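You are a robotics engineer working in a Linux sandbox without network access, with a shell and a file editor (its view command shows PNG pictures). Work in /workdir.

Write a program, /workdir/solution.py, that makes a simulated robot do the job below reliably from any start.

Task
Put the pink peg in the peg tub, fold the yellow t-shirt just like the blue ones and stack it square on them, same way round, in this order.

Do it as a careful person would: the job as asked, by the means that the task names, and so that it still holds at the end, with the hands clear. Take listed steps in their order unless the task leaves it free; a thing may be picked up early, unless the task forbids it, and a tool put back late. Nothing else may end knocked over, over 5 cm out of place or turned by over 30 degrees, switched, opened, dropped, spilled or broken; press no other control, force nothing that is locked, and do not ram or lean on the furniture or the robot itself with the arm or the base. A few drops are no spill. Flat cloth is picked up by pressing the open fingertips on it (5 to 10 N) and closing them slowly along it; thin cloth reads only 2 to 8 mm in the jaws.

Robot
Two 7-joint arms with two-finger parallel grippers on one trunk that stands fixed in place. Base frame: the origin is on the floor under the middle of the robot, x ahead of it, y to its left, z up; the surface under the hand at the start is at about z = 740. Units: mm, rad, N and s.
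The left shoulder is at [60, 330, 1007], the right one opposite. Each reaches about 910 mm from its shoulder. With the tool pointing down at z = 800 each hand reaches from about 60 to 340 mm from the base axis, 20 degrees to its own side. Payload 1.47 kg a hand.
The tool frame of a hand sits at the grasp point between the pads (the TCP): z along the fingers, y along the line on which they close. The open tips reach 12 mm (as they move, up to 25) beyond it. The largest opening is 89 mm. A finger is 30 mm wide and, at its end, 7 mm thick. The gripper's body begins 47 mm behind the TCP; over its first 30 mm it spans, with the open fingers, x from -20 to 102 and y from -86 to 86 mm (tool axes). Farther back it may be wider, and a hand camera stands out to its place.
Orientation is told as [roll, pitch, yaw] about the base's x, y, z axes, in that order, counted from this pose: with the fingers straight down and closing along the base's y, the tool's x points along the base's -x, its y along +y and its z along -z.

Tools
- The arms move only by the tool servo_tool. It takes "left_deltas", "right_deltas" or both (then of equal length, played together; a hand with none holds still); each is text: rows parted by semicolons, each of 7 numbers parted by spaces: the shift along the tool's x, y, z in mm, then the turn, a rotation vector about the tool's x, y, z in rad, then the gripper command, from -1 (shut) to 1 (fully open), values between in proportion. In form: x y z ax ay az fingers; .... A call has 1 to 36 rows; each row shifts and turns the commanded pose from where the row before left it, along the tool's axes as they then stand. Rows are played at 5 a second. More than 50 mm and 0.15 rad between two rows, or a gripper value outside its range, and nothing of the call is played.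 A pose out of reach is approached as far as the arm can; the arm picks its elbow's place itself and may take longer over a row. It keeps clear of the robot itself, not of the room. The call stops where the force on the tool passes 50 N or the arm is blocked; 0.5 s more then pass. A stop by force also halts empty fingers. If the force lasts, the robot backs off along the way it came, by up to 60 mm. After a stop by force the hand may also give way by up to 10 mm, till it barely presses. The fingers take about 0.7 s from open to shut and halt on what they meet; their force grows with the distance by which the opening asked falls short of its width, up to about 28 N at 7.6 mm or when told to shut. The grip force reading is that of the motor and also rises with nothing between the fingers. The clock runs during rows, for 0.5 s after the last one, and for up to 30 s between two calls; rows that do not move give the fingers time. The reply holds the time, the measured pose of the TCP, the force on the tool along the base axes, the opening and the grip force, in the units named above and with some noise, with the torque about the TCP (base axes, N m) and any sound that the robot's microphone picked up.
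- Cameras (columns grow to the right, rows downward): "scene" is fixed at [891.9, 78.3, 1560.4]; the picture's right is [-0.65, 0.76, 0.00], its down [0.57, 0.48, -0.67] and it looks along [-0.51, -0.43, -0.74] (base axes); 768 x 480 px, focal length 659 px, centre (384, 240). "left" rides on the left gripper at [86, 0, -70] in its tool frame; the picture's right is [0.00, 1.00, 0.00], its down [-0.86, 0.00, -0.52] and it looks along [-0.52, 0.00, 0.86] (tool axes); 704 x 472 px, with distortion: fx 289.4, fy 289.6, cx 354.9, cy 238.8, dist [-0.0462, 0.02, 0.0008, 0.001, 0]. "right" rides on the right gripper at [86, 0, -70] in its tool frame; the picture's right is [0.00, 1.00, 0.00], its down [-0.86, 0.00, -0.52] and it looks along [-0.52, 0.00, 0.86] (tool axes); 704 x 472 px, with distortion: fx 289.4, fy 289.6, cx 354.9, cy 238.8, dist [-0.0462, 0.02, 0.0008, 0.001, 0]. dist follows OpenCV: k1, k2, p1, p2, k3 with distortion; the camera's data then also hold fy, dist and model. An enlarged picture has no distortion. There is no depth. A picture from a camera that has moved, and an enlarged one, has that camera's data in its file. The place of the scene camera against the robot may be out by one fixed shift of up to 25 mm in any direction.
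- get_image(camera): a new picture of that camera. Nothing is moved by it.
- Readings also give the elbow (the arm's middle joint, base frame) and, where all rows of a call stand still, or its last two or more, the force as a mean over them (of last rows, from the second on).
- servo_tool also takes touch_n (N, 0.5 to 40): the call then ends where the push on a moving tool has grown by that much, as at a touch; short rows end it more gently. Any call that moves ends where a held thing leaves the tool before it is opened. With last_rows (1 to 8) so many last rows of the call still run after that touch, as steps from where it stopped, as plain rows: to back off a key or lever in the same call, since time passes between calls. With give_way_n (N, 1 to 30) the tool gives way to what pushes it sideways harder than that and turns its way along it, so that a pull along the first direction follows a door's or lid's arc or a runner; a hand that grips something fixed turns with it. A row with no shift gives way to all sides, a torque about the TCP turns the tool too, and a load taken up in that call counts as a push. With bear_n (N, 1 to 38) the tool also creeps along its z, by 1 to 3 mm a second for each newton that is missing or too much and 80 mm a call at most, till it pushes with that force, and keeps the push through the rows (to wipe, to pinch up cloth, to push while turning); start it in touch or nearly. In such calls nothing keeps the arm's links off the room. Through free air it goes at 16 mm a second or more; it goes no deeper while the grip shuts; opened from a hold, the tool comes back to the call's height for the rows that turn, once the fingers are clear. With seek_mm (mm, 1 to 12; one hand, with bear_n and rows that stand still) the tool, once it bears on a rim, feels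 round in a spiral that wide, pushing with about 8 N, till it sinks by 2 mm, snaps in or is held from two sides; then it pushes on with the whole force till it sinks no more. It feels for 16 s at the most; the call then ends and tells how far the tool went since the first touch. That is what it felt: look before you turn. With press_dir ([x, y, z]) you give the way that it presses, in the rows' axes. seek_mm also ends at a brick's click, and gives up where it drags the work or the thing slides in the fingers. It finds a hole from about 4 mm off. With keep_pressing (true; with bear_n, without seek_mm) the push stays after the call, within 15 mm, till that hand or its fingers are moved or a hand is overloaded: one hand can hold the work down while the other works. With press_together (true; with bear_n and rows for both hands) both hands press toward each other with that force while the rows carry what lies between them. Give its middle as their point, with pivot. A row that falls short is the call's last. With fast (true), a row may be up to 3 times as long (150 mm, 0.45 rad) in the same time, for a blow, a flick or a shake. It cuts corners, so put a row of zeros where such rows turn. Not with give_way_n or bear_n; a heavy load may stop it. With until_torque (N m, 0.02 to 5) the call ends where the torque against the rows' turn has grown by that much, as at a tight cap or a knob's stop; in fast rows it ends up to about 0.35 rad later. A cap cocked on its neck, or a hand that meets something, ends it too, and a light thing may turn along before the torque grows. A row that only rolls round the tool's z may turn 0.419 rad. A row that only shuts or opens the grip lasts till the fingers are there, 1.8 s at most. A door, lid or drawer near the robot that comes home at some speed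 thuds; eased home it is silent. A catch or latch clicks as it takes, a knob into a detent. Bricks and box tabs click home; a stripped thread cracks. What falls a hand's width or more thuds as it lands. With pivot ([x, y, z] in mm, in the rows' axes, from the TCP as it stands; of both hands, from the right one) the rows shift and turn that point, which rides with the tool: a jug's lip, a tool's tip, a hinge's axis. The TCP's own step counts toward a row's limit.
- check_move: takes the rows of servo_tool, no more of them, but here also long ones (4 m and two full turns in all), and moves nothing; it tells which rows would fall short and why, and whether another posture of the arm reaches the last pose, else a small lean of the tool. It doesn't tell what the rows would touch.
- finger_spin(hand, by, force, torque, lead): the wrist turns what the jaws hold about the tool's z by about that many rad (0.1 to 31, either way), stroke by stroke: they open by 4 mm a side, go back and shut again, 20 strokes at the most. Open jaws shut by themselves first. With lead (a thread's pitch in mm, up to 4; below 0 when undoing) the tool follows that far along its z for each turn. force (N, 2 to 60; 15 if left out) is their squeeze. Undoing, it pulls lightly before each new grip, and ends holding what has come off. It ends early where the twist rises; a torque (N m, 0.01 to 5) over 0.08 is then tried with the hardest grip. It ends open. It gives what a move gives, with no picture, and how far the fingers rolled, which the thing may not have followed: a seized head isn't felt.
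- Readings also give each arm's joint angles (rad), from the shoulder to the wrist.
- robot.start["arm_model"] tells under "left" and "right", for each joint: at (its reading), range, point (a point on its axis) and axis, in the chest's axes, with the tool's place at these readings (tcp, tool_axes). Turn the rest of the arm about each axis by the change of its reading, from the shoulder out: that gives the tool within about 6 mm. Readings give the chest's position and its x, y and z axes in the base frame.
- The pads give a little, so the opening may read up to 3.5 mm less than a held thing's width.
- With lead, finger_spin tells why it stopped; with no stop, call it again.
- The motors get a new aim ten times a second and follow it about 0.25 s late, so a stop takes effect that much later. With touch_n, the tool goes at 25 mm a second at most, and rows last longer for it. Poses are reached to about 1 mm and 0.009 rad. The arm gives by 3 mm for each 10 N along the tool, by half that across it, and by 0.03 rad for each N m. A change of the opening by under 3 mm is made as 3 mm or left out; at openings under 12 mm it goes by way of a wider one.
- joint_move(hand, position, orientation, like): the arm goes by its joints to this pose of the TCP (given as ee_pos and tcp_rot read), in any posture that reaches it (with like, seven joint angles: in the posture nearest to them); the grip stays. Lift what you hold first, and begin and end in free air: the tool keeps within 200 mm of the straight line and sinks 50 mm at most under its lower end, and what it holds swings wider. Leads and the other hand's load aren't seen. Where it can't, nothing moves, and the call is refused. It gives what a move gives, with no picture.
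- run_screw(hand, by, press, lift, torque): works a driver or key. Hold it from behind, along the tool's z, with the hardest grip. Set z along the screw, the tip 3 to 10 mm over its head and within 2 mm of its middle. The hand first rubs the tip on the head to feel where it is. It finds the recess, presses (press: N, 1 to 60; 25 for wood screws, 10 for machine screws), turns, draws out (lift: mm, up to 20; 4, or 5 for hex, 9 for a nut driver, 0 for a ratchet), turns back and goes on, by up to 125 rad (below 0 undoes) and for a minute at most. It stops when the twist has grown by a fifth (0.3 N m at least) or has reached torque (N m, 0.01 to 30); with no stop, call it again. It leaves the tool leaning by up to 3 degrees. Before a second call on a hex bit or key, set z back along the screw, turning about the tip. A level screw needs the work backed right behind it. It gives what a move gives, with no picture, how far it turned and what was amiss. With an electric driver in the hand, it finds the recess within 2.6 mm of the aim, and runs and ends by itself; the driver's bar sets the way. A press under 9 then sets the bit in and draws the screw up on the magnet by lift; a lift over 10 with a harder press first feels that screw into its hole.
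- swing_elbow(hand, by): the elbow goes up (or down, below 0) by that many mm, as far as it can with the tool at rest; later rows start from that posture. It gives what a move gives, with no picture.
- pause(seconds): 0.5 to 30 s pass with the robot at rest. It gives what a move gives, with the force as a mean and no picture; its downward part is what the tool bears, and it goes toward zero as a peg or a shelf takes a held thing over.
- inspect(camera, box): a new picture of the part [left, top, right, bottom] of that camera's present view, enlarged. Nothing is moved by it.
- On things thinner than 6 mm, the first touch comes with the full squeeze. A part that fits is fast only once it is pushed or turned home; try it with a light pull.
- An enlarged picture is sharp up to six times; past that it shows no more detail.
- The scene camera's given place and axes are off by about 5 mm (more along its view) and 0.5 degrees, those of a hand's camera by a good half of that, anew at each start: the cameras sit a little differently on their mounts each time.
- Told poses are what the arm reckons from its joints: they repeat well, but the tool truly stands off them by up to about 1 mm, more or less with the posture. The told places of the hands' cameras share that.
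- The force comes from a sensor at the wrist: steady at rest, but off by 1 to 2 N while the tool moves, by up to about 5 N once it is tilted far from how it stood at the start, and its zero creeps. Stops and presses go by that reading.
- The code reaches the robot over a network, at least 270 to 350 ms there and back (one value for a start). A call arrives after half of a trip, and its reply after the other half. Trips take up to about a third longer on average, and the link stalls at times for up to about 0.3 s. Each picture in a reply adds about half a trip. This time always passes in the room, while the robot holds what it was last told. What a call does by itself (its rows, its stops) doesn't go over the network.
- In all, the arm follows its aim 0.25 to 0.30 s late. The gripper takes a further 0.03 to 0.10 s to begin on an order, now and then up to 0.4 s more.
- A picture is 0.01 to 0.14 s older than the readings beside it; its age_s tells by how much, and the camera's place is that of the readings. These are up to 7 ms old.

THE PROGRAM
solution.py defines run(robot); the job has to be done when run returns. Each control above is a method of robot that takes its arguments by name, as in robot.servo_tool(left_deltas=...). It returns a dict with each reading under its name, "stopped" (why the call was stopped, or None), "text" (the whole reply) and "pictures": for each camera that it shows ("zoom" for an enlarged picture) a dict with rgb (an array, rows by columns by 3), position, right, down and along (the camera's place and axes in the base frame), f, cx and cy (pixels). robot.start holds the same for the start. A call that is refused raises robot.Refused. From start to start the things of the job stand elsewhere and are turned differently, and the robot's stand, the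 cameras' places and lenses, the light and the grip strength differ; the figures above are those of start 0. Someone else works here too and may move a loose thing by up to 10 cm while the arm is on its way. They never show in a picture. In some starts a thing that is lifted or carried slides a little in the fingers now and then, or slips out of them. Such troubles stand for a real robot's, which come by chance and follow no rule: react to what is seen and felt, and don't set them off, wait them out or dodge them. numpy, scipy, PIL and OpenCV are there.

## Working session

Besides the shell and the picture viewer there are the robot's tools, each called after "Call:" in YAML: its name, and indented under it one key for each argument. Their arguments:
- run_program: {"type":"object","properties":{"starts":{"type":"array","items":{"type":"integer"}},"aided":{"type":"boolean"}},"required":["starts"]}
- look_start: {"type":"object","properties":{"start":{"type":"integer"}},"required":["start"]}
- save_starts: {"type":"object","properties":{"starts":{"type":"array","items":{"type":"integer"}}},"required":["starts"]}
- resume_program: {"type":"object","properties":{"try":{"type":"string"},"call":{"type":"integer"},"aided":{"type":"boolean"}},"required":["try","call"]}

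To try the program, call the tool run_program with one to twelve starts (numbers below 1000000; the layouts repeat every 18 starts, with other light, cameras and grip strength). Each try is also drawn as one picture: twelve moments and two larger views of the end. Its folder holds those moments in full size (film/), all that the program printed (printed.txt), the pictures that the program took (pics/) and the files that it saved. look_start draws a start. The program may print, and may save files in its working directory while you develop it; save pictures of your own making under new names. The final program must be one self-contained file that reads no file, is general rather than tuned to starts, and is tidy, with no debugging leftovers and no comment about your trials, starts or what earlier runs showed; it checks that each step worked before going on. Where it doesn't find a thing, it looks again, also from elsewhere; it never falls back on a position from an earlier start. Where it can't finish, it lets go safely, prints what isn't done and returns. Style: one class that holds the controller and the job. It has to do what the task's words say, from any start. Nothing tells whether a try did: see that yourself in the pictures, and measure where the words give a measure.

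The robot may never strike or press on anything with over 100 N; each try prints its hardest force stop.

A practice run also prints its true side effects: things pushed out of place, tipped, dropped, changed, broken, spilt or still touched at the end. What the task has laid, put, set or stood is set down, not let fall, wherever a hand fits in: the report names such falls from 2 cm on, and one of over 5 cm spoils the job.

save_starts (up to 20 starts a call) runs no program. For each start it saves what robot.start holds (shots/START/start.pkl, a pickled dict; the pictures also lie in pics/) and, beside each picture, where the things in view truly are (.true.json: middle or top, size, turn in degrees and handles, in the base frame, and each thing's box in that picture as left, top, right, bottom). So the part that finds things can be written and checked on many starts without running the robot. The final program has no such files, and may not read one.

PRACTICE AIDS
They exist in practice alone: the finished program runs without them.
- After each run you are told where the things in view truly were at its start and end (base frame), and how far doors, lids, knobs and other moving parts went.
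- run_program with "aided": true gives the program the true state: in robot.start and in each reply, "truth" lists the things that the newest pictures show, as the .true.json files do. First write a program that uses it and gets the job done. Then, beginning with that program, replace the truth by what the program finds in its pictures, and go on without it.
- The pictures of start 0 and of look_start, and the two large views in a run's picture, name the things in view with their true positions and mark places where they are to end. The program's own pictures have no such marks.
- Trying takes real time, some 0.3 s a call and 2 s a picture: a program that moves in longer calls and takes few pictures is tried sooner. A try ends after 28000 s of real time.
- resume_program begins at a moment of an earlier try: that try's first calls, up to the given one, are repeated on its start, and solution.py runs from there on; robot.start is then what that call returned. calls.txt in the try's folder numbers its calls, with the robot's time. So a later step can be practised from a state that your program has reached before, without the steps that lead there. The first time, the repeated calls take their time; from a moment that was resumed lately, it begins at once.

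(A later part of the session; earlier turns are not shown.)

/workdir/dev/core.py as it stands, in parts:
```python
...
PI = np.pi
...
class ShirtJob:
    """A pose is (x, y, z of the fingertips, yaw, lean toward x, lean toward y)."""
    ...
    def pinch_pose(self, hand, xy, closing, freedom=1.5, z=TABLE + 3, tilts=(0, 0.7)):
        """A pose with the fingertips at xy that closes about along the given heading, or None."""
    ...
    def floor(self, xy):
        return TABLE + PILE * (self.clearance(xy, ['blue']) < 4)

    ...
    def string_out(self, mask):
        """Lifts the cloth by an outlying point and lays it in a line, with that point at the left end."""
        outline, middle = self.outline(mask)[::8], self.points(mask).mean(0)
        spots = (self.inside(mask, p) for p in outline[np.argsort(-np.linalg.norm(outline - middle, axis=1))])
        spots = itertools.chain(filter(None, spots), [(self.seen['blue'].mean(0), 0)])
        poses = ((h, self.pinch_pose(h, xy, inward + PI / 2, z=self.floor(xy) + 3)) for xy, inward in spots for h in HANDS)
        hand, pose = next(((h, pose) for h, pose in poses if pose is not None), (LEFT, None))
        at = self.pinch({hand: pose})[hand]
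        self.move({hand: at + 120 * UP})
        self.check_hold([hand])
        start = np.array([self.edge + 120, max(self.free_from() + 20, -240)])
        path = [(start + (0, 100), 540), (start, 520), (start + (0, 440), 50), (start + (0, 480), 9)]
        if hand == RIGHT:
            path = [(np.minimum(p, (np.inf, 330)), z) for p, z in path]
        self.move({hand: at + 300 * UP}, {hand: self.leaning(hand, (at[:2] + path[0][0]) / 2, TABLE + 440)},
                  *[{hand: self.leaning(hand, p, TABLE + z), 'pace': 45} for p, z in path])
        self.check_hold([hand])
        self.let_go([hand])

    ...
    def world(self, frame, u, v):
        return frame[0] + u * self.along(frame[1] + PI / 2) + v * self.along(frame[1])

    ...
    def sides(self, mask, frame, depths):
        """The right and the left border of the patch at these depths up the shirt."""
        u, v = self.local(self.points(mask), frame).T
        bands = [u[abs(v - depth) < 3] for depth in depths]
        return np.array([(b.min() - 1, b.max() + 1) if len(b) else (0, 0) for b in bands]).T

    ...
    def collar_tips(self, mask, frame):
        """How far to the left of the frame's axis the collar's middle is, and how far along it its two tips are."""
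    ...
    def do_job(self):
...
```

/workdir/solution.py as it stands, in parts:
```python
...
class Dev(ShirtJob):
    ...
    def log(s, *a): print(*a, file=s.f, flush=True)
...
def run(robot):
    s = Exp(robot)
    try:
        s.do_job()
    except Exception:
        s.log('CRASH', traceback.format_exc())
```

```bash
cd /workdir; sed -n 860,1160p dev/core.py; cat dev/wrap.py
```

```text
            poses = next(filter(None, (self.pair_poses(*pair, -0.8, (0.55, tilt))
                                       for tilt in (0.85, 1) for pair in spots)), None)
            try:
                if poses:
                    return self.pinch(poses), mask, frame
                self.draw_in_reach(*spots[0])
            except RuntimeError as trouble:
                self.recover(trouble)
            mask, _ = self.find('yellow')
        raise RuntimeError('the hem would not be pinched')

    def fold_half(self, mask, frame):
        """Lays the strip's hem over on its shoulders, each corner to its mirror image; gives the strip's heading."""
        at, mask, frame = self.pinch_hem(mask, frame)
        held = self.local(np.array(self.hem_corners(mask, frame)[::-1]), frame)
        landing = np.mean([self.end_of(mask, frame, u) for u in (-66, 66)]) - 42 + held[:, 1].mean()
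        half = max(np.linalg.norm(at[LEFT][:2] - at[RIGHT][:2]) / 2 + 9, 46)
        away = self.wrap(frame[1] + PI)
        ends = {h: np.array([*self.world(frame, held[:, 0].mean() - side * half, landing - v), TABLE + 22,
                             away + PI - side * PI / 2, *(0.55 * self.along(away - side * PI / 2))])
                for h, side, v in zip(HANDS, (1, -1), held[:, 1])}
        self.log('  HEM', landing, half, held.round().tolist())
        arc = [(0.3 * t + 0.35 * (1 - np.cos(PI * t)), 140 * np.sin(PI * t)) for t in np.linspace(0, 1, 11)[1:]]
        self.move(*[{**{h: at[h] + (ends[h] - at[h]) * share + z * UP for h in HANDS}, 'pace': 30} for share, z in arc])
        self.check_hold(HANDS)
        self.let_go(HANDS, 30, 35 * self.along(frame[1]), 7)
        self.seen['yellow'] = self.world(frame, 0, 320)[None]
        return frame[1]

    def fold(self, mask, frame, size):
        """Folds the flat shirt to the pile's size, less what its creases will settle by; gives its heading."""
        half = size[1] / 2 - np.array([15, 11])
        collar = np.clip(0.8 * self.collar_tips(mask, frame)[0], -15, 15)
        self.log('  COLLAR', collar)
        mask = self.fold_side(mask, frame, 1, collar + half)
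        depths = np.arange(30, 221, 10)
        frame = self.aligned(frame, depths, self.sides(mask, frame, depths)[0] + BODY / 2 + collar)
        crease = self.sides(mask, frame, [30, 50, 70, 300, 320, 340])[1].reshape(2, 3).mean(1)
        mask = self.fold_side(mask, frame, -1, np.clip((crease - half) / 2, -10, 10) - half)
        frame = self.strip_frame(mask, frame)
        mask = self.take_in_waist(mask, frame, size[1] - 10)
        with self.stretching():
            return self.fold_half(mask, frame)

    # ------------------------------------------------------------------ stacking

    def find_pile(self):
        """The frame at the middle of the pile's fold edge, heading to its collar, and its length and width."""
        mask, _ = self.find('blue', TABLE + 25)
        middle, heading, length, width = self.box(self.points(mask))
        v = self.local(self.points(mask), (middle, heading))[:, 1]
        if (v > length / 2 - 25).sum() > (v < 25 - length / 2).sum():
            heading += PI
        return (middle - length / 2 * self.along(heading), self.wrap(heading)), (length, width)

    def shortfall(self, hand, pose):
        """The least shift along y, toward the hand's own side, with which it reaches the pose."""
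        for shift in np.arange(0, 151, 3) * (1 if hand == LEFT else -1):
            nearer = self.leaning(hand, pose[:2] + (0, shift), pose[2], pose[3], pose[4:])
            if nearer is not None and self.tilt(nearer) < 1.15:
                return shift
        raise RuntimeError(f'the {hand} hand does not reach the pile')

    def lies_at(self, hand, frame):
        """Whether the hand's camera still sees cloth on the table at the frame's origin."""
        view, _ = self.top_view(self.call('get_image', camera=hand)['pictures'][hand], TABLE + 3)
        mask = self.coloured(view, 'yellow')
        u, v = self.local(self.points(mask), frame).T
        share = ((abs(u) < 12) & (abs(v) < 22)).sum() * CELL ** 2 / (24 * 44)
        self.log('  LIES', hand, round(share, 2))
        return share > 0.3

    def collar_tips(self, mask, frame):
        """How far to the left of the frame's axis the collar's middle is, and how far along it its two tips are."""
        across = np.arange(-74, 75, 2)
        ends = [self.end_of(mask, frame, u) for u in across]
        middles = np.arange(-26, 27, 2)
        tips, bow = (np.interp(middles[:, None] + (-u, u), across, ends) for u in (48, 20))
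        best = np.argmax((tips - bow / 2).sum(1))
        return middles[best], tips[best]

    def take_package(self, heading, pile, leftward):
        """Pinches the folded shirt's shoulders together with the hem on them, and raises them a little.

        The hands lean, so that the outer finger slides along the table. Gives the poses, without that lean,
        that hold the shirt taut where it lay, the frame at its fold, heading away from its collar, and its length."""
        goals = [self.world(pile, u, 175) for u in (58, -58)]
        for _ in range(4):
            mask, frame, length = self.find_package(heading)
            middle, tips = self.collar_tips(mask, frame)
            width = int(np.clip(60 + 1.5 * (tips.mean() - 225), 56, 84))
            spots = [self.world(frame, middle - leftward + u, (tip + tips.mean() - width) / 2 - 8)
                     for u, tip in zip((-58, 58), tips)]
            away = (frame[0], self.wrap(frame[1] + PI))
            forward = self.along(away[1])
            poses = self.side_by_side(spots, away[1], goals)
            try:
                at = self.pinch({h: pose + (0, 0, 0.14 * width, 0, *(0.3 * forward)) for h, pose in poses.items()},
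                                width, 15 * forward)
                self.log('  HELD', middle, tips.round(), width, self.local(np.array(spots), frame).round().tolist(), [self.now[h + '_grip_width'] for h in HANDS], [self.local(at[h][:2], frame).round().tolist() for h in HANDS])
                steps = [{**{h: self.shifted(at[h], d * forward, z) for h in HANDS}, 'pace': 20}
                         for d, z in ((0, 8), (10, 45), (50, 75))]
                self.move(*steps[1:], {'rows': 2})
                self.check_hold(HANDS)
                if not any([self.lies_at(h, (spot, frame[1])) for h, spot in zip(HANDS, spots)]):
                    for hand, side in zip(HANDS, (1, -1)):
                        u, v = self.local(poses[hand][:2], away)[0] + 2 * side, self.local(at[hand][:2], away)[1]
                        poses[hand][:3] = *self.world(away, u, v), at[hand][2]
                    return poses, away, length
                self.move(steps[1], steps[0])
                self.let_go(HANDS, 44, -15 * forward)
            except RuntimeError as trouble:
                self.recover(trouble)
        raise RuntimeError('the folded shirt would not come up whole')

    def lay_on_pile(self, steps, forward):
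        """Follows these pairs of poses; a hand that can't reach on opens, and the other one ends the work."""
        hands = list(HANDS)
        while steps:
            rows = []
            for poses in steps:
                shifts = {h: self.shortfall(h, poses[h]) for h in HANDS}
                far = max(HANDS, key=lambda h: abs(shifts[h]))
                if far in hands and abs(shifts[far]) > 27:
                    break
                rows.append({h: self.shifted(poses[h], (0, shifts[far if far in hands else h])) for h in HANDS})
            steps = steps[len(rows):]
            self.move(*[{**row, 'pace': 25} for row in rows], {'rows': 1}, hands=HANDS)
            self.check_hold(hands)
            if steps:
                hands.remove(far)
                self.move({'grip': 30}, hands=[far])
        self.snap('down')
        self.let_go(HANDS, 28, 60 * forward, 10)

    def stack(self, heading):
        """Lifts the folded shirt by its collar end and lays it over on the pile; gives the pile."""
        pile, size = self.find_pile()
        leftward = 8 * (np.linalg.norm(self.world(pile, 58, 175) - self.shoulder[LEFT][:2]) > 890)
        at, frame, length = self.take_package(heading, pile, leftward)
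        place = (self.world(pile, leftward, 0), pile[1])
        spots = {h: self.local(at[h][:2], frame) for h in HANDS}
        held = -np.mean([v for _, v in spots.values()])
        goal = held + (size[0] - length) / 2 - 19

        def over(base, v, z, laid=0.0):
            """Each hand keeps its own distance from the fold: in height while the shirt hangs, ahead once it is laid."""
            return {h: self.moved(at[h], self.world(base, u, v - laid * (own + held)), z - (1 - laid) * (own + held),
                                  base[1] - frame[1]) for h, (u, own) in spots.items()}

        high = PILE + held + 30
        self.move({**over(frame, -80, held - 30), 'pace': 28}, {**over(frame, -60, high), 'pace': 28}, {'rows': 2})
        self.check_hold(HANDS)
        self.snap('lift')
        self.move({**over(place, -20, high), 'pace': 30}, {'rows': 5})
        path = [(-15, held - 20), *[(goal - d, z) for d, z in LAYING]]
        with self.stretching():
            self.lay_on_pile([over(place, v, PILE + z, 1 - z / held) for v, z in path], self.along(pile[1]))
        return pile, size

    def on_pile(self, pile, size):
        """The patch of the shirt on the pile, and the view."""
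        middle = self.world(pile, 0, size[0] / 2)
        mask, view = self.find('yellow', TABLE + PILE + 13, near=middle)
        if np.linalg.norm(self.points(mask).mean(0) - middle) > 60:
            raise RuntimeError('the shirt is not on the pile')
        return mask, view

    def draw_shoulders_out(self, pile, size):
        """Draws each shoulder that lies well short of the pile's end on to it; the pinch itself makes up 20 mm."""
        shoulders, forward = [-58, 58], self.along(pile[1])
        while shoulders:
            mask, _ = self.on_pile(pile, size)
            end, u = min((self.end_of(mask, pile, u), u) for u in shoulders)
            short = size[0] - end
            self.log('  TUG', u, end, short)
            if not 15 < short < 70:
                return
            shoulders.remove(u)
            self.carry_over(self.world(pile, u, end - 38), np.clip(short - 20, 0, 35) * forward, pile[1],
                            stroke=12 * forward)

    def pat_flat(self, pile, size):
        """Presses the fold, the chest and the shoulders of the shirt on the pile flat."""
        v = self.local(self.points(self.on_pile(pile, size)[0]), pile)[:, 1]
        fold, collar = np.clip(np.percentile(v, (1, 99)), 0, size[0])
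        rows = [(fold + 18, (-62, -21, 21, 62)), (fold + 64, (48, 0, -48)), (collar - 20, (-58, 58))]
        places = [(u, v) for v, row in rows for u in row]
        hand, other = (RIGHT, LEFT) if pile[0][1] < 0 else (LEFT, RIGHT)
        poses = [self.within_reach(hand, self.pinch_pose(hand, self.world(pile, *place), pile[1], 0.5, TABLE + PILE))
                 for place in places]
        self.park(other)
        self.swing(hand, poses[0] + 150 * UP)
        for pose in poses:
            at = self.pose(hand)
            self.move({hand: at + max(pose[2] + 60 - at[2], 0) * UP, 'grip': 22},
                      {hand: pose + 60 * UP}, {hand: pose + 28 * UP, 'pace': 16})
            self.move({hand: pose, 'pace': 5}, touch_n=12)
        self.move({hand: poses[-1] + 60 * UP}, {hand: self.backed(poses[-1] + 60 * UP, 100)})

    def neaten(self, pile, size):
        for touch_up in (self.draw_shoulders_out, self.pat_flat):
            try:
                touch_up(pile, size)
            except RuntimeError as trouble:
                self.recover(trouble)

    def find_package(self, heading):
        """The folded shirt's patch, the frame at its fold edge, heading to its collar, and its length."""
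        mask, _ = self.find('yellow', TABLE + 12)
        frame = (self.points(mask).mean(0), heading)
        depths = np.arange(-80, 41, 10)
        for _ in range(2):
            frame = self.aligned(frame, depths, self.sides(mask, frame, depths).mean(0))
        u, v = self.local(self.points(mask), frame).T
        fold, collar = np.percentile(v[abs(u) < 70], (0.5, 99.5))
        width = np.median(np.diff(self.sides(mask, frame, depths), axis=0))
        self.log('  PACKAGE', self.world(frame, 0, fold).round(), round(frame[1], 2), collar - fold, width)
        return mask, (self.world(frame, 0, fold), frame[1]), collar - fold

    # ------------------------------------------------------------------ the job

    def faults(self, mask, frame, size, slack):
        """What keeps the patch from being a rectangle of that length and width, laid on from the frame's origin."""
        points = self.points(mask)
        middle, heading, length, width = self.box(points)
        u, v = self.local(points, frame).T
        edges = [u.min() + size[1] / 2, u.max() - size[1] / 2, v.min(), v.max() - size[0]]
        ends = np.percentile(self.local(points, (middle, heading)), (0, 4, 96, 100), axis=0)
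        excess = {'it is not of the size of the others': np.abs((np.ptp(v), np.ptp(u)) - np.array(size)).max() - 21 - slack,
                  'its edges are off': np.abs(edges).max() - 21 - slack,
                  'a part of it sticks out': np.diff(ends, axis=0)[::2].max() - 21 - slack,
                  'it is not square': 0.84 - len(points) * CELL ** 2 / (length * width),
                  'it lies askew': abs(np.sin(2 * (heading - frame[1]))) - 0.26}
        self.log('  FAULTS', np.round(list(excess.values()), 2).tolist(), 'fill', round(len(points) * 4 / length / width, 2))
        return [fault for fault, amount in excess.items() if amount > 0]

    def check_package(self, heading, size):
        mask, frame, _ = self.find_package(heading)
        faults = self.faults(mask, (self.world(frame, 0, -2), frame[1]), np.add(size, (6, 6)), 3)
        if abs(self.collar_tips(mask, frame)[0]) > 24:
            faults.append('its collar is off the middle')
        if faults:
            raise RuntimeError('the shirt is folded, but ' + ' and '.join(faults))

    def check_stack(self, pile, size, slack):
        """The pile's rounded edges make it look a few mm smaller than it is."""
        mask, view = self.on_pile(pile, size)
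        faults = self.faults(mask, (self.world(pile, 0, -3), pile[1]), np.add(size, 6), slack)
        chest = cv2.GaussianBlur(self.shading(view, pile, 75, (60, 140)), (0, 0), 1.2)
        creases = np.percentile(cv2.morphologyEx(chest, cv2.MORPH_BLACKHAT, self.disc(6))[10:-10, 10:-10], 97)
        self.log('  CREASES', creases)
        if creases > 0.21:
            faults.append('it is rumpled')
        if faults:
            raise RuntimeError('the shirt is on the pile, but ' + ' and '.join(faults))

    def put_shirt_away(self):
        """Spreads, folds and stacks the shirt; begins anew where the outcome is not neat."""
        _, size = self.find_pile()
        for attempt in range(ATTEMPTS):
            last = attempt == ATTEMPTS - 1
            try:
                heading = self.fold(*self.spread(), size)
                if not last:
                    self.check_package(heading, size)
                pile, size = self.stack(heading)
                self.neaten(pile, size)
                return self.check_stack(pile, size, slack=attempt)
            except RuntimeError as trouble:
                if last:
                    raise
                self.recover(trouble)

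    def survey(self):
        for hand in HANDS:
            self.remember(*self.top_view(self.now['pictures'][hand], TABLE + 4))
        for hand in sorted(HANDS, key=lambda h: -abs(self.pose(h)[1])):
            self.park(hand)
        self.find('green', TABLE + 20)
        self.find('blue', TABLE + 25)

    def do_job(self):
        steps = [(self.survey, 'finding the things'), (self.put_peg_away, 'putting the peg in the tub'),
                 (self.put_shirt_away, 'folding and stacking the shirt'),
                 (self.put_peg_away, 'seeing that the peg is still in the tub')]
        try:
            while steps:
                steps[0][0]()
                steps.pop(0)
        except RuntimeError as trouble:
            self.recover(trouble)
            print('not done:', '; '.join(words for _, words in steps))
        try:
            for hand in HANDS:
                self.park(hand)
        except RuntimeError as trouble:
            print('not done: parking the hands;', trouble)

# ---------------------------------------------------------------- practice wrapper
import os, re, time, pickle, traceback
class Dev(ShirtJob):
    def __init__(s, robot):
        st = robot.start
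        if 'arm_model' not in st:
            st = dict(st); st['arm_model'] = pickle.load(open('/workdir/shots/0/start.pkl', 'rb'))['arm_model']
            class R:
                start = st
                def __getattr__(self, k): return getattr(robot, k)
            super().__init__(R())
            s.grip = {h: (89 if st[h+'_grip_width'] > 80 else 0 if st[h+'_finger_force'] > 5 else st[h+'_grip_width']) for h in HANDS}
        else:
            super().__init__(robot)
        s.scene = st['pictures'].get('scene') or s.call0(robot); s.f = open('log.txt', 'w'); s.n = 0; s.t0 = time.time(); s.truth = st.get('truth'); s.k = 0; s.last = None
        s.start = int(re.search(r'start(\d+)', os.getcwd()).group(1)); s.run_no = int(os.path.basename(os.getcwd())[:3])
    def call0(s, robot): return robot.get_image(camera='scene')['pictures']['scene']
    def log(s, *a): print(*a, file=s.f, flush=True)
    def call(s, tool, **k):
        try: r = super().call(tool, **k)
        except RuntimeError as e:
            s.log('REFUSED', e); raise
        s.n += 1
        if r.get('truth'): s.truth = r['truth']
        if tool == 'check_move': s.log('#%d check' % s.n, r['text'][:400].replace('\n', ' | '))
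        elif 'left_ee_pos' in r and tool != 'get_image':
            odd = [l for l in r['text'].split('\n') if not re.match(r'(time|left_|right_|chest|left joints|right joints)', l)]
            s.log('#%d %s %.0f/%.0f' % (s.n, tool[:5], time.time()-s.t0, r['time']), *['%s f%s w%.1f j%s' % (s.pose(h)[:3].round().astype(int), np.round(r[h+'_contact_force'], 1), r[h+'_grip_width'], np.round(r[h+'_joint angles'], 1)[[0, 1, 2, 6]]) for h in HANDS], [re.sub('the force on the tool changed.*', 'touch', o)[:200] for o in odd] or '')
        return r
    def shirt(s):
        return next((t for t in s.truth or [] if t['name'].startswith('yellow')), None)
    def px(s, p): return (int((s.y1-p[1])/CELL), int((MAP_X[-1]-100-p[0])/CELL))
    def find(s, colour, *a, **k):
        mask, view = super().find(colour, *a, **k)
        s.k += 1; c = s.points(mask).mean(0); j = int(np.clip((c[1]-MAP_Y[0])/CELL, 180, len(MAP_Y)-180)); s.y1 = MAP_Y[j+179]
        s.last = np.ascontiguousarray(view[30:-50, j-180:j+180][::-1, ::-1, ::-1]); s.name = 'v%02d_%s.png' % (s.k, colour)
        t = s.shirt(); txt = '#%d' % s.n
        if colour == 'yellow':
            pickle.dump(dict(view=cv2.imencode('.png', view)[1], truth=t, edge=s.edge, n=s.n, held=getattr(s, 'held', None)), open('v%02d.pkl' % s.k, 'wb'))
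            if t:
                for i, p in enumerate(t['own_corners']): cv2.putText(s.last, 'HHSS'[i], s.px(p), 0, .4, (255, 0, 0), 1)
                cv2.putText(s.last, 'N', s.px(t['neck']), 0, .4, (255, 0, 0), 1); txt += ' %.2f' % t['lies_open']
                s.log('  truth', t['own_corners'], t['neck'], t['lies_open'], t['top_z'])
        cv2.putText(s.last, txt, (4, 30), 0, .45, (255, 255, 255), 1); cv2.imwrite(s.name, s.last)
        s.log('  FOUND', s.name, c.round(), 'area', mask.sum()*4, 'edge', s.edge)
        return mask, view
    def pinch(s, poses, *a, **k):
        if any(q is None for q in poses.values()): return super().pinch(poses, *a, **k)
        if s.last is not None:
            for h, q in poses.items():
                d = 18*s.along(q[3]+PI/2); cv2.line(s.last, s.px(q[:2]-d), s.px(q[:2]+d), (0, 255, 0) if h == LEFT else (255, 255, 255), 2)
            cv2.imwrite(s.name, s.last)
        s.log('  PINCH', {h: q.round(2).tolist() for h, q in poses.items()})
        return super().pinch(poses, *a, **k)
    def recover(s, trouble):
        s.log('  TROUBLE', trouble); return super().recover(trouble)
    cycles = 6; shot = 0
    def snap(s, name, centre=None, size=330):
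        hs = [h for h in HANDS if s.grip[h] == 0]
        if centre is None:
            centre = np.mean([s.pose(h)[:3] for h in hs], 0); centre[2] = (centre[2]+TABLE)/2
        p = dict(s.scene); p.setdefault('dist', [0]*5); p.setdefault('fy', p['f'])
        u, v = s.project(p, np.array(centre, float)); r = size/2*p['f']/((np.array(centre)-p['position'])@p['along'])
        r = min(r, 235); u = np.clip(u, r, 767-r); v = np.clip(v, r, 479-r)
        im = s.call('inspect', camera='scene', box=[int(u-r), int(v-r), int(u+r), int(v+r)])['pictures']['zoom']['rgb']
        s.shot += 1; cv2.imwrite('s%02d_%s.png' % (s.shot, name), im[..., ::-1])
    def measure(s, pile, size):
        mask, view = s.find('yellow', TABLE + 55, near=s.world(pile, 0, 115))
        u, v = s.local(s.points(mask), pile).T
        s.log('RESULT u %.0f %.0f (%.0f)  v %.0f %.0f (%.0f) fill %.2f print %s' % (u.min(), u.max(), size[1]/2, v.min(), v.max(), size[0], len(u)*4/np.ptp(u)/np.ptp(v), s.shows_print(view, pile, (10, 110))), s.shirt())
        s.snap('end', [*s.world(pile, 0, 115), 790])
```

```bash
cd /workdir; python3 - <<'E'
s=open('dev/core.py').read()
def sub(a,b):
    global s
    assert s.count(a)==1,(a,s.count(a))
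    s=s.replace(a,b)
sub("""        poses = ((h, self.pinch_pose(h, xy, inward + PI / 2, z=self.floor(xy) + 3)) for xy, inward in spots for h in HANDS)
""","""        poses = ((h, self.pinch_pose(h, xy, inward + PI / 2, z=self.floor(xy) + 3))
                 for xy, inward in spots for h in HANDS)
""")
sub("""        width = np.median(np.diff(self.sides(mask, frame, depths), axis=0))
        self.log('  PACKAGE', self.world(frame, 0, fold).round(), round(frame[1], 2), collar - fold, width)
""","""        self.log('  PACKAGE', self.world(frame, 0, fold).round(), round(frame[1], 2), collar - fold, np.median(np.diff(self.sides(mask, frame, depths), axis=0)))
""")
sub("""        excess = {'it is not of the size of the others': np.abs((np.ptp(v), np.ptp(u)) - np.array(size)).max() - 21 - slack,
                  'its edges are off': np.abs(edges).max() - 21 - slack,
                  'a part of it sticks out': np.diff(ends, axis=0)[::2].max() - 21 - slack,
""","""        allowed = 21 + slack
        excess = {'it is not of the size of the others': np.abs(np.ptp([v, u], axis=1) - size).max() - allowed,
                  'its edges are off': np.abs(edges).max() - allowed,
                  'a part of it sticks out': np.diff(ends, axis=0)[::2].max() - allowed,
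""")
sub("np.clip(0.8 * self.collar_tips(mask, frame)[0], -15, 15)","np.clip(0.6 * self.collar_tips(mask, frame)[0], -15, 15)")
sub("half = size[1] / 2 - np.array([15, 11])","half = size[1] / 2 - np.array([16, 12])")
sub("if creases > 0.21:","if creases > 0.27:")
open('dev/core.py','w').write(s)
E
cat > dev/final.py <<'E'
import re
s=open('/workdir/dev/core.py').read()
s=''.join(l for l in s.splitlines(True) if not re.match(r'\s*self\.(log|snap)\(', l))
s=s.rstrip('\n')+'\n\n\ndef run(robot):\n    ShirtJob(robot).do_job()\n'
open('/workdir/solution.py','w').write(s)
for i,l in enumerate(s.splitlines(),1):
    if len(l)>120: print('long',i,len(l),l)
E
python3 dev/final.py; python3 -m pyflakes solution.py; python3 -m pycodestyle --max-line-length=120 solution.py 2>/dev/null | head; grep -n "log(\|snap(" solution.py; wc -l solution.py; tail -30 solution.py; ls runs | tail -14; cat dev/res.py; cat dev/offline.py
```

```text
long 1001 121             """Each hand keeps its own distance from the fold: in height while the shirt hangs, ahead once it is laid."""
1151 solution.py
                self.recover(trouble)

    def survey(self):
        for hand in HANDS:
            self.remember(*self.top_view(self.now['pictures'][hand], TABLE + 4))
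        for hand in sorted(HANDS, key=lambda h: -abs(self.pose(h)[1])):
            self.park(hand)
        self.find('green', TABLE + 20)
        self.find('blue', TABLE + 25)

    def do_job(self):
        steps = [(self.survey, 'finding the things'), (self.put_peg_away, 'putting the peg in the tub'),
                 (self.put_shirt_away, 'folding and stacking the shirt'),
                 (self.put_peg_away, 'seeing that the peg is still in the tub')]
        try:
            while steps:
                steps[0][0]()
                steps.pop(0)
        except RuntimeError as trouble:
            self.recover(trouble)
            print('not done:', '; '.join(words for _, words in steps))
        try:
            for hand in HANDS:
                self.park(hand)
        except RuntimeError as trouble:
            print('not done: parking the hands;', trouble)


def run(robot):
    ShirtJob(robot).do_job()
029_start196
029_start198
030_start105
030_start108
030_start163
030_start164
030_start165
030_start167
030_start168
030_start170
030_start172
030_start176
030_start177
030_start179
import sys,re,glob; sys.path.insert(0,'/workdir/dev')
from offline import *
from numpy import array
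# res.py RUN : measured results against the pile
for d in sorted(glob.glob(f'/workdir/runs/{sys.argv[1]}_start*/')):
    last=None; pile=None; E=None
    for l in open(d+'log.txt'):
        m=re.search(r'FOUND v(\d+)_yellow',l)
        if m: last=int(m.group(1))
        if l.startswith('PILE'):
            n=list(map(float,re.findall(r'-?\d+\.\d*',l))); pile=(np.array(n[:2]),n[2]); size=n[3:5]
        if 'PACKAGE' in l: E=l.split()[-2:]
        if l.startswith('RESULT'):
            v=load(d+'v%02d.pkl'%last); mask=J.patch(v['view'],'yellow'); u,w=J.local(J.points(mask),pile).T
            t=v['truth']; mid,h,L,W=J.box(J.points(mask))
            print(d.split('start')[1],'pile %.0f %.0f'%tuple(size),'pkg %.0f %.0f'%tuple(map(float,E)),'| u %.0f %.0f v %.0f %.0f'%(u.min(),u.max(),w.min(),w.max()),'ptp %.0f %.0f box %.0f %.0f fill %.2f'%(np.ptp(w),np.ptp(u),L,W,len(u)*4/L/W),
              t and (t['top_z'],J.local(np.array(t['corners'])[:,:2],pile).round().astype(int).tolist(),'neck',J.local(np.array(t['neck'][:2]),pile).round().tolist(),t['neck'][2]))
import cv2,json,numpy as np,sys,pickle,glob
sys.path.insert(0,'/workdir/dev'); import core; from core import *
class R: start=pickle.load(open('/workdir/shots/0/start.pkl','rb'))
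J=ShirtJob(R())
def pic(f):
    d=json.load(open(f.replace('.png','.json'))); d['rgb']=cv2.imread(f)[...,::-1].copy()
    d.setdefault('dist',[0]*5); d.setdefault('fy',d['f']); return d
def load(f):
    d=pickle.load(open(f,'rb')); d['view']=cv2.imdecode(d['view'],1); return d
python3.13: No module named pyflakes
```

```bash
cd /workdir; python3 - <<'E'
s=open('dev/core.py').read()
def sub(a,b):
    global s
    assert s.count(a)==1,(a,s.count(a))
    s=s.replace(a,b)
sub('''"""Each hand keeps its own distance from the fold: in height while the shirt hangs, ahead once it is laid."""''','''"""Each hand keeps its distance from the fold: in height while the shirt hangs, ahead once it is laid."""''')
sub("""                steps.pop(0)
        except RuntimeError as trouble:""","""                steps.pop(0)
        except Exception as trouble:""")
open('dev/core.py','w').write(s)
E
cp dev/core.py dev/core_031.py; python3 dev/final.py; python3 - <<'E'
import ast,builtins
src=open('/workdir/solution.py').read(); t=ast.parse(src)
cls=[n for n in t.body if isinstance(n,ast.ClassDef)][0]
names={f.name for f in cls.body if isinstance(f,ast.FunctionDef)}
used={n.attr for n in ast.walk(t) if isinstance(n,ast.Attribute)}
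print('unused methods',names-used)
selfattrs={n.attr for n in ast.walk(t) if isinstance(n,ast.Attribute) and isinstance(n.value,ast.Name) and n.value.id=='self'}
print('attrs',selfattrs-names)
for f in cls.body:
    if isinstance(f,ast.FunctionDef):
        st={n.id for n in ast.walk(f) if isinstance(n,ast.Name) and isinstance(n.ctx,ast.Store)}|{a.arg for a in f.args.args}
        ld={n.id for n in ast.walk(f) if isinstance(n,ast.Name) and isinstance(n.ctx,ast.Load)}
        if st-ld-{'_','self'}: print(f.name,st-ld)
g={n.id for b in t.body if isinstance(b,ast.Assign) for n in ast.walk(b) if isinstance(n,ast.Name) and isinstance(n.ctx,ast.Store)}
ld={n.id for n in ast.walk(t) if isinstance(n,ast.Name) and isinstance(n.ctx,ast.Load)}
print('unused globals',g-ld)
E
```

```text
unused methods {'__init__'}
attrs {'edge', 'robot', 'grip', 'now', 'shoulder', 'reach', 'seen'}
unused globals set()
```

Call:
run_program:
  starts: [200,201,202,203,204,205,206,207,208,209,210,211]

```text
start 200: the program ran to its end; ended at 496 s after 202 calls; force stops 0; side effects: none; picture: runs/031_start200/film.png
truly, at the start (base frame, mm): pink peg middle [751.0, -253.0, 748.0], turned -169.0 degrees; tee peg tub top [665.0, -395.0, 744.0], turned -90.0 degrees; yellow t-shirt middle [519.0, 163.0, 774.0], its own corners (two of the hem, then the upper outer ends) [[451.0, 175.0, 742.0], [506.0, 164.0, 741.0], [530.0, 66.0, 741.0], [475.0, 254.0, 745.0]], the middle of its top edge [608.0, 142.0, 742.0], 21% lying open; folded blue t-shirt middle [482.0, -333.0, 771.0], turned -89.0 degrees; folded blue t-shirt middle [480.0, -330.0, 750.0], turned -91.0 degrees; peg tub middle [665.0, -395.0, 757.0], turned -90.0 degrees
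truly, at the end (base frame, mm): pink peg middle [666.0, -397.0, 752.0], turned 91.0 degrees; tee peg tub top [665.0, -395.0, 744.0], turned -90.0 degrees; yellow t-shirt middle [461.0, -326.0, 793.0], its own corners (two of the hem, then the upper outer ends) [[550.0, -302.0, 790.0], [570.0, -350.0, 791.0], [444.0, -301.0, 790.0], [441.0, -375.0, 797.0]], the middle of its top edge [564.0, -336.0, 790.0], 25% lying open; folded blue t-shirt middle [482.0, -333.0, 771.0], turned -89.0 degrees; folded blue t-shirt middle [480.0, -330.0, 750.0], turned -91.0 degrees; peg tub middle [665.0, -395.0, 757.0], turned -90.0 degrees

start 201: the program ran to its end; ended at 1079 s after 433 calls; force stops 0; side effects: none; picture: runs/031_start201/film.png
truly, at the start (base frame, mm): pink peg middle [618.0, -19.0, 748.0], turned 106.0 degrees; tee peg tub top [665.0, -295.0, 744.0], turned -90.0 degrees; yellow t-shirt middle [563.0, 171.0, 774.0], its own corners (two of the hem, then the upper outer ends) [[501.0, 200.0, 742.0], [551.0, 176.0, 741.0], [549.0, 74.0, 741.0], [544.0, 270.0, 745.0]], the middle of its top edge [644.0, 127.0, 742.0], 21% lying open; folded blue t-shirt middle [482.0, -207.0, 771.0], turned -89.0 degrees; folded blue t-shirt middle [480.0, -204.0, 750.0], turned -92.0 degrees; peg tub middle [665.0, -295.0, 757.0], turned -90.0 degrees
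truly, at the end (base frame, mm): pink peg middle [664.0, -302.0, 752.0], turned 90.0 degrees; tee peg tub top [665.0, -295.0, 744.0], turned -90.0 degrees; yellow t-shirt middle [455.0, -209.0, 793.0], its own corners (two of the hem, then the upper outer ends) [[543.0, -154.0, 792.0], [559.0, -216.0, 799.0], [452.0, -207.0, 801.0], [435.0, -173.0, 800.0]], the middle of its top edge [549.0, -195.0, 787.0], 27% lying open; peg tub middle [665.0, -295.0, 757.0], turned -90.0 degrees; folded blue t-shirt middle [482.0, -207.0, 771.0], turned -89.0 degrees; folded blue t-shirt middle [480.0, -204.0, 750.0], turned -92.0 degrees
retrying: the shirt is on the pile, but it is not of the size of the others and a part of it sticks out

start 202: the program ran to its end; ended at 515 s after 214 calls; force stops 0; side effects: none; picture: runs/031_start202/film.png
truly, at the start (base frame, mm): pink peg middle [590.0, -219.0, 748.0], turned 98.0 degrees; tee peg tub top [665.0, -495.0, 744.0], turned -90.0 degrees; yellow t-shirt middle [573.0, -66.0, 774.0], its own corners (two of the hem, then the upper outer ends) [[509.0, -40.0, 742.0], [561.0, -61.0, 741.0], [564.0, -163.0, 741.0], [549.0, 33.0, 745.0]], the middle of its top edge [656.0, -105.0, 742.0], 20% lying open; folded blue t-shirt middle [483.0, -433.0, 771.0], turned -89.0 degrees; folded blue t-shirt middle [481.0, -430.0, 750.0], turned -91.0 degrees
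truly, at the end (base frame, mm): pink peg middle [661.0, -495.0, 752.0], turned -89.0 degrees; tee peg tub top [665.0, -495.0, 744.0], turned -90.0 degrees; yellow t-shirt middle [462.0, -436.0, 794.0], its own corners (two of the hem, then the upper outer ends) [[552.0, -420.0, 791.0], [575.0, -454.0, 798.0], [471.0, -453.0, 790.0], [431.0, -447.0, 793.0]], the middle of its top edge [562.0, -445.0, 803.0], 25% lying open; folded blue t-shirt middle [483.0, -433.0, 771.0], turned -89.0 degrees; folded blue t-shirt middle [481.0, -430.0, 750.0], turned -91.0 degrees; peg tub middle [665.0, -495.0, 757.0], turned -90.0 degrees

start 203: the program ran to its end; ended at 1126 s after 441 calls; force stops 0; side effects: none; picture: runs/031_start203/film.png
truly, at the start (base frame, mm): pink peg middle [632.0, 1.0, 748.0], turned -107.0 degrees; tee peg tub top [715.0, -245.0, 744.0], turned -90.0 degrees; yellow t-shirt middle [520.0, 200.0, 774.0], its own corners (two of the hem, then the upper outer ends) [[452.0, 210.0, 742.0], [507.0, 201.0, 741.0], [534.0, 103.0, 741.0], [474.0, 290.0, 745.0]], the middle of its top edge [610.0, 181.0, 742.0], 21% lying open; folded blue t-shirt middle [533.0, -183.0, 771.0], turned -89.0 degrees; folded blue t-shirt middle [531.0, -180.0, 750.0], turned -91.0 degrees
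truly, at the end (base frame, mm): pink peg middle [713.0, -248.0, 752.0], turned -91.0 degrees; tee peg tub top [715.0, -245.0, 744.0], turned -90.0 degrees; yellow t-shirt middle [506.0, -183.0, 794.0], its own corners (two of the hem, then the upper outer ends) [[597.0, -145.0, 789.0], [568.0, -249.0, 790.0], [494.0, -149.0, 792.0], [498.0, -188.0, 797.0]], the middle of its top edge [605.0, -180.0, 785.0], 27% lying open; folded blue t-shirt middle [533.0, -183.0, 771.0], turned -89.0 degrees; folded blue t-shirt middle [531.0, -180.0, 750.0], turned -91.0 degrees; peg tub middle [715.0, -245.0, 757.0], turned -90.0 degrees
retrying: the shirt is on the pile, but a part of it sticks out

start 204: the program ran to its end; ended at 497 s after 206 calls; force stops 0; side effects: none; picture: runs/031_start204/film.png
truly, at the start (base frame, mm): pink peg middle [740.0, 101.0, 748.0], turned 116.0 degrees; tee peg tub top [715.0, -145.0, 744.0], turned -90.0 degrees; yellow t-shirt middle [580.0, 397.0, 774.0], its own corners (two of the hem, then the upper outer ends) [[514.0, 415.0, 742.0], [567.0, 400.0, 741.0], [583.0, 299.0, 741.0], [544.0, 492.0, 745.0]], the middle of its top edge [667.0, 368.0, 742.0], 21% lying open; folded blue t-shirt middle [533.0, -83.0, 771.0], turned -89.0 degrees; folded blue t-shirt middle [531.0, -80.0, 750.0], turned -91.0 degrees; peg tub middle [715.0, -145.0, 757.0], turned -90.0 degrees
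truly, at the end (base frame, mm): pink peg middle [707.0, -152.0, 752.0], turned 115.0 degrees; tee peg tub top [707.0, -146.0, 744.0], turned -90.0 degrees; yellow t-shirt middle [505.0, -88.0, 794.0], its own corners (two of the hem, then the upper outer ends) [[607.0, -69.0, 794.0], [618.0, -115.0, 794.0], [505.0, -98.0, 789.0], [471.0, -55.0, 802.0]], the middle of its top edge [590.0, -80.0, 791.0], 27% lying open

start 205: the program ran to its end; ended at 529 s after 215 calls; force stops 0; side effects: none; picture: runs/031_start205/film.png
truly, at the start (base frame, mm): pink peg middle [670.0, -84.0, 748.0], turned 117.0 degrees; tee peg tub top [760.0, -252.0, 744.0], turned -54.0 degrees; yellow t-shirt middle [629.0, 201.0, 774.0], its own corners (two of the hem, then the upper outer ends) [[561.0, 212.0, 742.0], [616.0, 202.0, 741.0], [641.0, 104.0, 741.0], [584.0, 291.0, 745.0]], the middle of its top edge [718.0, 180.0, 742.0], 21% lying open; folded blue t-shirt middle [542.0, -285.0, 771.0], turned -87.0 degrees; folded blue t-shirt middle [541.0, -280.0, 750.0], turned -90.0 degrees
truly, at the end (base frame, mm): pink peg middle [755.0, -254.0, 752.0], turned 127.0 degrees; tee peg tub top [760.0, -252.0, 744.0], turned -54.0 degrees; yellow t-shirt middle [521.0, -298.0, 793.0], its own corners (two of the hem, then the upper outer ends) [[614.0, -255.0, 787.0], [620.0, -351.0, 802.0], [544.0, -309.0, 794.0], [495.0, -277.0, 796.0]], the middle of its top edge [622.0, -274.0, 785.0], 28% lying open; folded blue t-shirt middle [542.0, -285.0, 771.0], turned -87.0 degrees; folded blue t-shirt middle [541.0, -280.0, 750.0], turned -90.0 degrees; peg tub middle [760.0, -252.0, 757.0], turned -54.0 degrees

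start 206: the program ran to its end; ended at 1993 s after 741 calls; force stops 0; side effects: none; picture: runs/031_start206/film.png
truly, at the start (base frame, mm): pink peg middle [695.0, -85.0, 748.0], turned -76.0 degrees; tee peg tub top [765.0, -345.0, 744.0], turned -90.0 degrees; yellow t-shirt middle [658.0, 74.0, 774.0], its own corners (two of the hem, then the upper outer ends) [[591.0, 88.0, 742.0], [645.0, 76.0, 741.0], [666.0, -24.0, 741.0], [617.0, 166.0, 745.0]], the middle of its top edge [746.0, 49.0, 742.0], 21% lying open; folded blue t-shirt middle [583.0, -283.0, 771.0], turned -89.0 degrees; folded blue t-shirt middle [581.0, -280.0, 750.0], turned -91.0 degrees
truly, at the end (base frame, mm): pink peg middle [766.0, -344.0, 752.0], turned 89.0 degrees; tee peg tub top [765.0, -345.0, 744.0], turned -90.0 degrees; yellow t-shirt middle [555.0, -285.0, 792.0], its own corners (two of the hem, then the upper outer ends) [[624.0, -248.0, 799.0], [647.0, -323.0, 803.0], [540.0, -295.0, 786.0], [507.0, -271.0, 787.0]], the middle of its top edge [631.0, -279.0, 803.0], 29% lying open; folded blue t-shirt middle [583.0, -283.0, 771.0], turned -89.0 degrees; folded blue t-shirt middle [581.0, -280.0, 750.0], turned -91.0 degrees; peg tub middle [765.0, -345.0, 757.0], turned -90.0 degrees
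retrying: a move fell short (no way there)
while letting go: a move fell short (no way there)
retrying: the shirt is on the pile, but it is not of the size of the others
retrying: the cloth is not in the hand
retrying: the shirt is folded, but it is not of the size of the others and its edges are off
retrying: the shirt is on the pile, but it is not of the size of the others and it lies askew
not done: folding and stacking the shirt; seeing that the peg is still in the tub

start 207: the program ran to its end; ended at 538 s after 222 calls; force stops 0; side effects: none; picture: runs/031_start207/film.png
truly, at the start (base frame, mm): pink peg middle [725.0, -152.0, 748.0], turned 47.0 degrees; tee peg tub top [665.0, -295.0, 744.0], turned -90.0 degrees; yellow t-shirt middle [573.0, 137.0, 774.0], its own corners (two of the hem, then the upper outer ends) [[506.0, 151.0, 742.0], [560.0, 139.0, 741.0], [581.0, 39.0, 741.0], [532.0, 229.0, 745.0]], the middle of its top edge [661.0, 112.0, 742.0], 21% lying open; folded blue t-shirt middle [482.0, -232.0, 771.0], turned -87.0 degrees; folded blue t-shirt middle [482.0, -227.0, 750.0], turned -89.0 degrees; peg tub middle [665.0, -295.0, 757.0], turned -90.0 degrees
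truly, at the end (base frame, mm): pink peg middle [668.0, -310.0, 752.0], turned 90.0 degrees; tee peg tub top [665.0, -295.0, 744.0], turned -90.0 degrees; yellow t-shirt middle [458.0, -238.0, 793.0], its own corners (two of the hem, then the upper outer ends) [[560.0, -194.0, 790.0], [563.0, -266.0, 800.0], [452.0, -271.0, 789.0], [445.0, -179.0, 800.0]], the middle of its top edge [552.0, -231.0, 787.0], 27% lying open; folded blue t-shirt middle [483.0, -231.0, 771.0], turned -87.0 degrees; peg tub middle [665.0, -295.0, 757.0], turned -90.0 degrees; folded blue t-shirt middle [482.0, -227.0, 750.0], turned -89.0 degrees
retrying: the peg is not in the hand

start 208: the program ran to its end; ended at 519 s after 204 calls; force stops 0; side effects: none; picture: runs/031_start208/film.png
truly, at the start (base frame, mm): pink peg middle [759.0, -321.0, 748.0], turned -96.0 degrees; tee peg tub top [665.0, -495.0, 744.0], turned -90.0 degrees; yellow t-shirt middle [502.0, 63.0, 774.0], its own corners (two of the hem, then the upper outer ends) [[434.0, 52.0, 742.0], [489.0, 60.0, 741.0], [545.0, -25.0, 741.0], [430.0, 134.0, 745.0]], the middle of its top edge [593.0, 73.0, 742.0], 21% lying open; folded blue t-shirt middle [561.0, -300.0, 771.0], turned -78.0 degrees; folded blue t-shirt middle [560.0, -291.0, 750.0], turned -81.0 degrees; peg tub middle [665.0, -495.0, 757.0], turned -90.0 degrees
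truly, at the end (base frame, mm): pink peg middle [665.0, -495.0, 752.0], turned 89.0 degrees; tee peg tub top [665.0, -495.0, 744.0], turned -90.0 degrees; yellow t-shirt middle [535.0, -308.0, 794.0], its own corners (two of the hem, then the upper outer ends) [[631.0, -252.0, 795.0], [641.0, -311.0, 791.0], [556.0, -304.0, 792.0], [528.0, -364.0, 793.0]], the middle of its top edge [630.0, -285.0, 796.0], 26% lying open; folded blue t-shirt middle [561.0, -300.0, 771.0], turned -78.0 degrees; peg tub middle [665.0, -495.0, 757.0], turned -90.0 degrees; folded blue t-shirt middle [560.0, -291.0, 750.0], turned -81.0 degrees

start 209: the program ran to its end; ended at 687 s after 290 calls; force stops 0; side effects: none; picture: runs/031_start209/film.png
truly, at the start (base frame, mm): pink peg middle [748.0, 137.0, 748.0], turned 157.0 degrees; tee peg tub top [665.0, -195.0, 744.0], turned -90.0 degrees; yellow t-shirt middle [462.0, 324.0, 774.0], its own corners (two of the hem, then the upper outer ends) [[394.0, 317.0, 742.0], [449.0, 322.0, 741.0], [499.0, 233.0, 741.0], [395.0, 399.0, 745.0]], the middle of its top edge [554.0, 327.0, 742.0], 21% lying open; folded blue t-shirt middle [483.0, -133.0, 771.0], turned -89.0 degrees; folded blue t-shirt middle [481.0, -130.0, 750.0], turned -91.0 degrees; peg tub middle [665.0, -195.0, 757.0], turned -90.0 degrees
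truly, at the end (base frame, mm): pink peg middle [665.0, -200.0, 752.0], turned 121.0 degrees; tee peg tub top [662.0, -195.0, 744.0], turned -89.0 degrees; yellow t-shirt middle [466.0, -136.0, 793.0], its own corners (two of the hem, then the upper outer ends) [[552.0, -111.0, 790.0], [557.0, -148.0, 793.0], [514.0, -145.0, 788.0], [458.0, -143.0, 787.0]], the middle of its top edge [572.0, -137.0, 789.0], 26% lying open; peg tub middle [662.0, -195.0, 757.0], turned -89.0 degrees; folded blue t-shirt middle [483.0, -133.0, 771.0], turned -89.0 degrees; folded blue t-shirt middle [481.0, -130.0, 750.0], turned -91.0 degrees
retrying: the cloth is not in the hand
retrying: the cloth is not in the hand
retrying: the cloth is not in the hand

start 210: the program ran to its end; ended at 1631 s after 594 calls; force stops 0; side effects: none; picture: runs/031_start210/film.png
truly, at the start (base frame, mm): pink peg middle [665.0, -254.0, 748.0], turned 80.0 degrees; tee peg tub top [665.0, -395.0, 744.0], turned -90.0 degrees; yellow t-shirt middle [575.0, 43.0, 774.0], its own corners (two of the hem, then the upper outer ends) [[511.0, 17.0, 742.0], [563.0, 38.0, 741.0], [637.0, -33.0, 741.0], [489.0, 96.0, 745.0]], the middle of its top edge [661.0, 73.0, 742.0], 21% lying open; folded blue t-shirt middle [483.0, -333.0, 771.0], turned -89.0 degrees; folded blue t-shirt middle [481.0, -330.0, 750.0], turned -91.0 degrees
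truly, at the end (base frame, mm): pink peg middle [665.0, -393.0, 752.0], turned -89.0 degrees; tee peg tub top [665.0, -395.0, 744.0], turned -90.0 degrees; yellow t-shirt middle [456.0, -340.0, 793.0], its own corners (two of the hem, then the upper outer ends) [[559.0, -294.0, 797.0], [522.0, -388.0, 794.0], [422.0, -391.0, 792.0], [432.0, -294.0, 786.0]], the middle of its top edge [542.0, -348.0, 804.0], 28% lying open; folded blue t-shirt middle [483.0, -333.0, 771.0], turned -89.0 degrees; folded blue t-shirt middle [481.0, -330.0, 750.0], turned -91.0 degrees; peg tub middle [665.0, -395.0, 757.0], turned -90.0 degrees
retrying: the shirt is on the pile, but it is not of the size of the others and its edges are off and a part of it sticks out
retrying: the shirt is folded, but a part of it sticks out

start 211: the program ran to its end; ended at 463 s after 185 calls; force stops 0; side effects: none; picture: runs/031_start211/film.png
truly, at the start (base frame, mm): pink peg middle [535.0, -108.0, 748.0], turned 88.0 degrees; tee peg tub top [701.0, -292.0, 744.0], turned 9.0 degrees; yellow t-shirt middle [477.0, 130.0, 774.0], its own corners (two of the hem, then the upper outer ends) [[413.0, 102.0, 742.0], [465.0, 123.0, 741.0], [540.0, 55.0, 741.0], [389.0, 181.0, 745.0]], the middle of its top edge [563.0, 161.0, 742.0], 21% lying open; folded blue t-shirt middle [486.0, -350.0, 771.0], turned -88.0 degrees; folded blue t-shirt middle [485.0, -346.0, 750.0], turned -90.0 degrees; peg tub middle [701.0, -292.0, 757.0], turned 9.0 degrees
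truly, at the end (base frame, mm): pink peg middle [702.0, -293.0, 752.0], turned 8.0 degrees; tee peg tub top [701.0, -292.0, 744.0], turned 9.0 degrees; yellow t-shirt middle [457.0, -348.0, 795.0], its own corners (two of the hem, then the upper outer ends) [[565.0, -301.0, 794.0], [577.0, -352.0, 796.0], [456.0, -347.0, 803.0], [407.0, -342.0, 795.0]], the middle of its top edge [548.0, -339.0, 787.0], 25% lying open; folded blue t-shirt middle [486.0, -350.0, 771.0], turned -88.0 degrees; peg tub middle [701.0, -292.0, 757.0], turned 9.0 degrees
```

```bash
cd /workdir; ls runs/031_start200 runs/031_start200/film; ls runs/031_start200/pics | tail -5; head -c 1500 runs/031_start200/calls.txt; cat dev/mont.py
```

```text
runs/031_start200:
calls.txt
film
film.png
pics
printed.txt
solution.py

runs/031_start200/film:
00_0s.png
01_25s.png
02_50s.png
03_72s.png
04_101s.png
05_129s.png
06_172s.png
07_215s.png
08_271s.png
09_321s.png
10_401s.png
11_496s.png
238_right.png
240_right.json
240_right.png
242_right.json
242_right.png
1 3.8 s joint_move
2 7.3 s joint_move
3 9.0 s joint_move
4 9.3 s get_image
5 11.3 s joint_move
6 11.6 s get_image
7 13.6 s joint_move
8 13.9 s get_image
9 15.6 s joint_move
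10 15.9 s get_image
11 18.5 s joint_move
12 20.0 s servo_tool
13 20.3 s get_image
14 22.7 s servo_tool
15 25.0 s servo_tool
16 26.9 s servo_tool
17 28.8 s servo_tool
18 32.2 s servo_tool
19 32.5 s get_image
20 34.5 s servo_tool
21 38.4 s servo_tool
22 41.0 s servo_tool
23 43.7 s joint_move
24 45.4 s servo_tool
25 45.7 s get_image
26 47.8 s joint_move
27 48.1 s get_image
28 50.2 s joint_move
29 50.5 s get_image
30 53.2 s joint_move
31 55.8 s joint_move
32 56.1 s get_image
33 59.0 s joint_move
34 63.1 s servo_tool
35 65.5 s servo_tool
36 71.8 s servo_tool
37 73.3 s servo_tool
38 81.3 s servo_tool
39 82.4 s servo_tool
40 84.4 s servo_tool
41 86.9 s joint_move
42 88.6 s servo_tool
43 88.8 s get_image
44 91.3 s joint_move
45 95.3 s servo_tool
46 97.6 s servo_tool
47 99.7 s servo_tool
48 101.1 s servo_tool
49 105.2 s servo_tool
50 108.2 s servo_tool
51 114.6 s servo_tool
52 116.9 s servo_tool
53 118.7 s joint_move
54 121.4 s joint_move
55 123.0 s servo_tool
56 123.3 s get_image
57 125.3 s joint_move
58 125.6 s get_image
59 129.2 s joint_move
60 133.4 s servo_tool
61 135.8 s servo_tool
62 138.2 s servo_tool
63 139.5 s servo_tool
64 142.7 s servo_tool
65 145.0 s servo_tool
66 151.6 s servo_tool
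67 153.8 s servo_tool
68 156.4 s joint_move
69 159.1 s joint_move
70 161.0 s servo_tool
71 161.3 s get_image
72 163.0 s jimport sys,cv2,numpy as np,glob
def mont(files,cols,w,out='/tmp/m.png',label=True):
    ims=[]
    for f in files:
        im=cv2.imread(f) if isinstance(f,str) else f
        im=cv2.resize(im,(w,int(round(w*im.shape[0]/im.shape[1]))),interpolation=cv2.INTER_AREA)
        if label and isinstance(f,str): cv2.putText(im,f.replace('runs/','').replace('pics/','').replace('.png',''),(4,14),0,.45,(255,255,255),1,cv2.LINE_AA)
        ims.append(im)
    H=max(i.shape[0] for i in ims); ims=[np.pad(i,((0,H-i.shape[0]),(0,0),(0,0))) for i in ims]
    while len(ims)%cols: ims.append(np.zeros_like(ims[0]))
    cv2.imwrite(out,np.vstack([np.hstack(ims[j:j+cols]) for j in range(0,len(ims),cols)]))
if __name__=='__main__': mont(sys.argv[3:],int(sys.argv[1]),int(sys.argv[2]))
```

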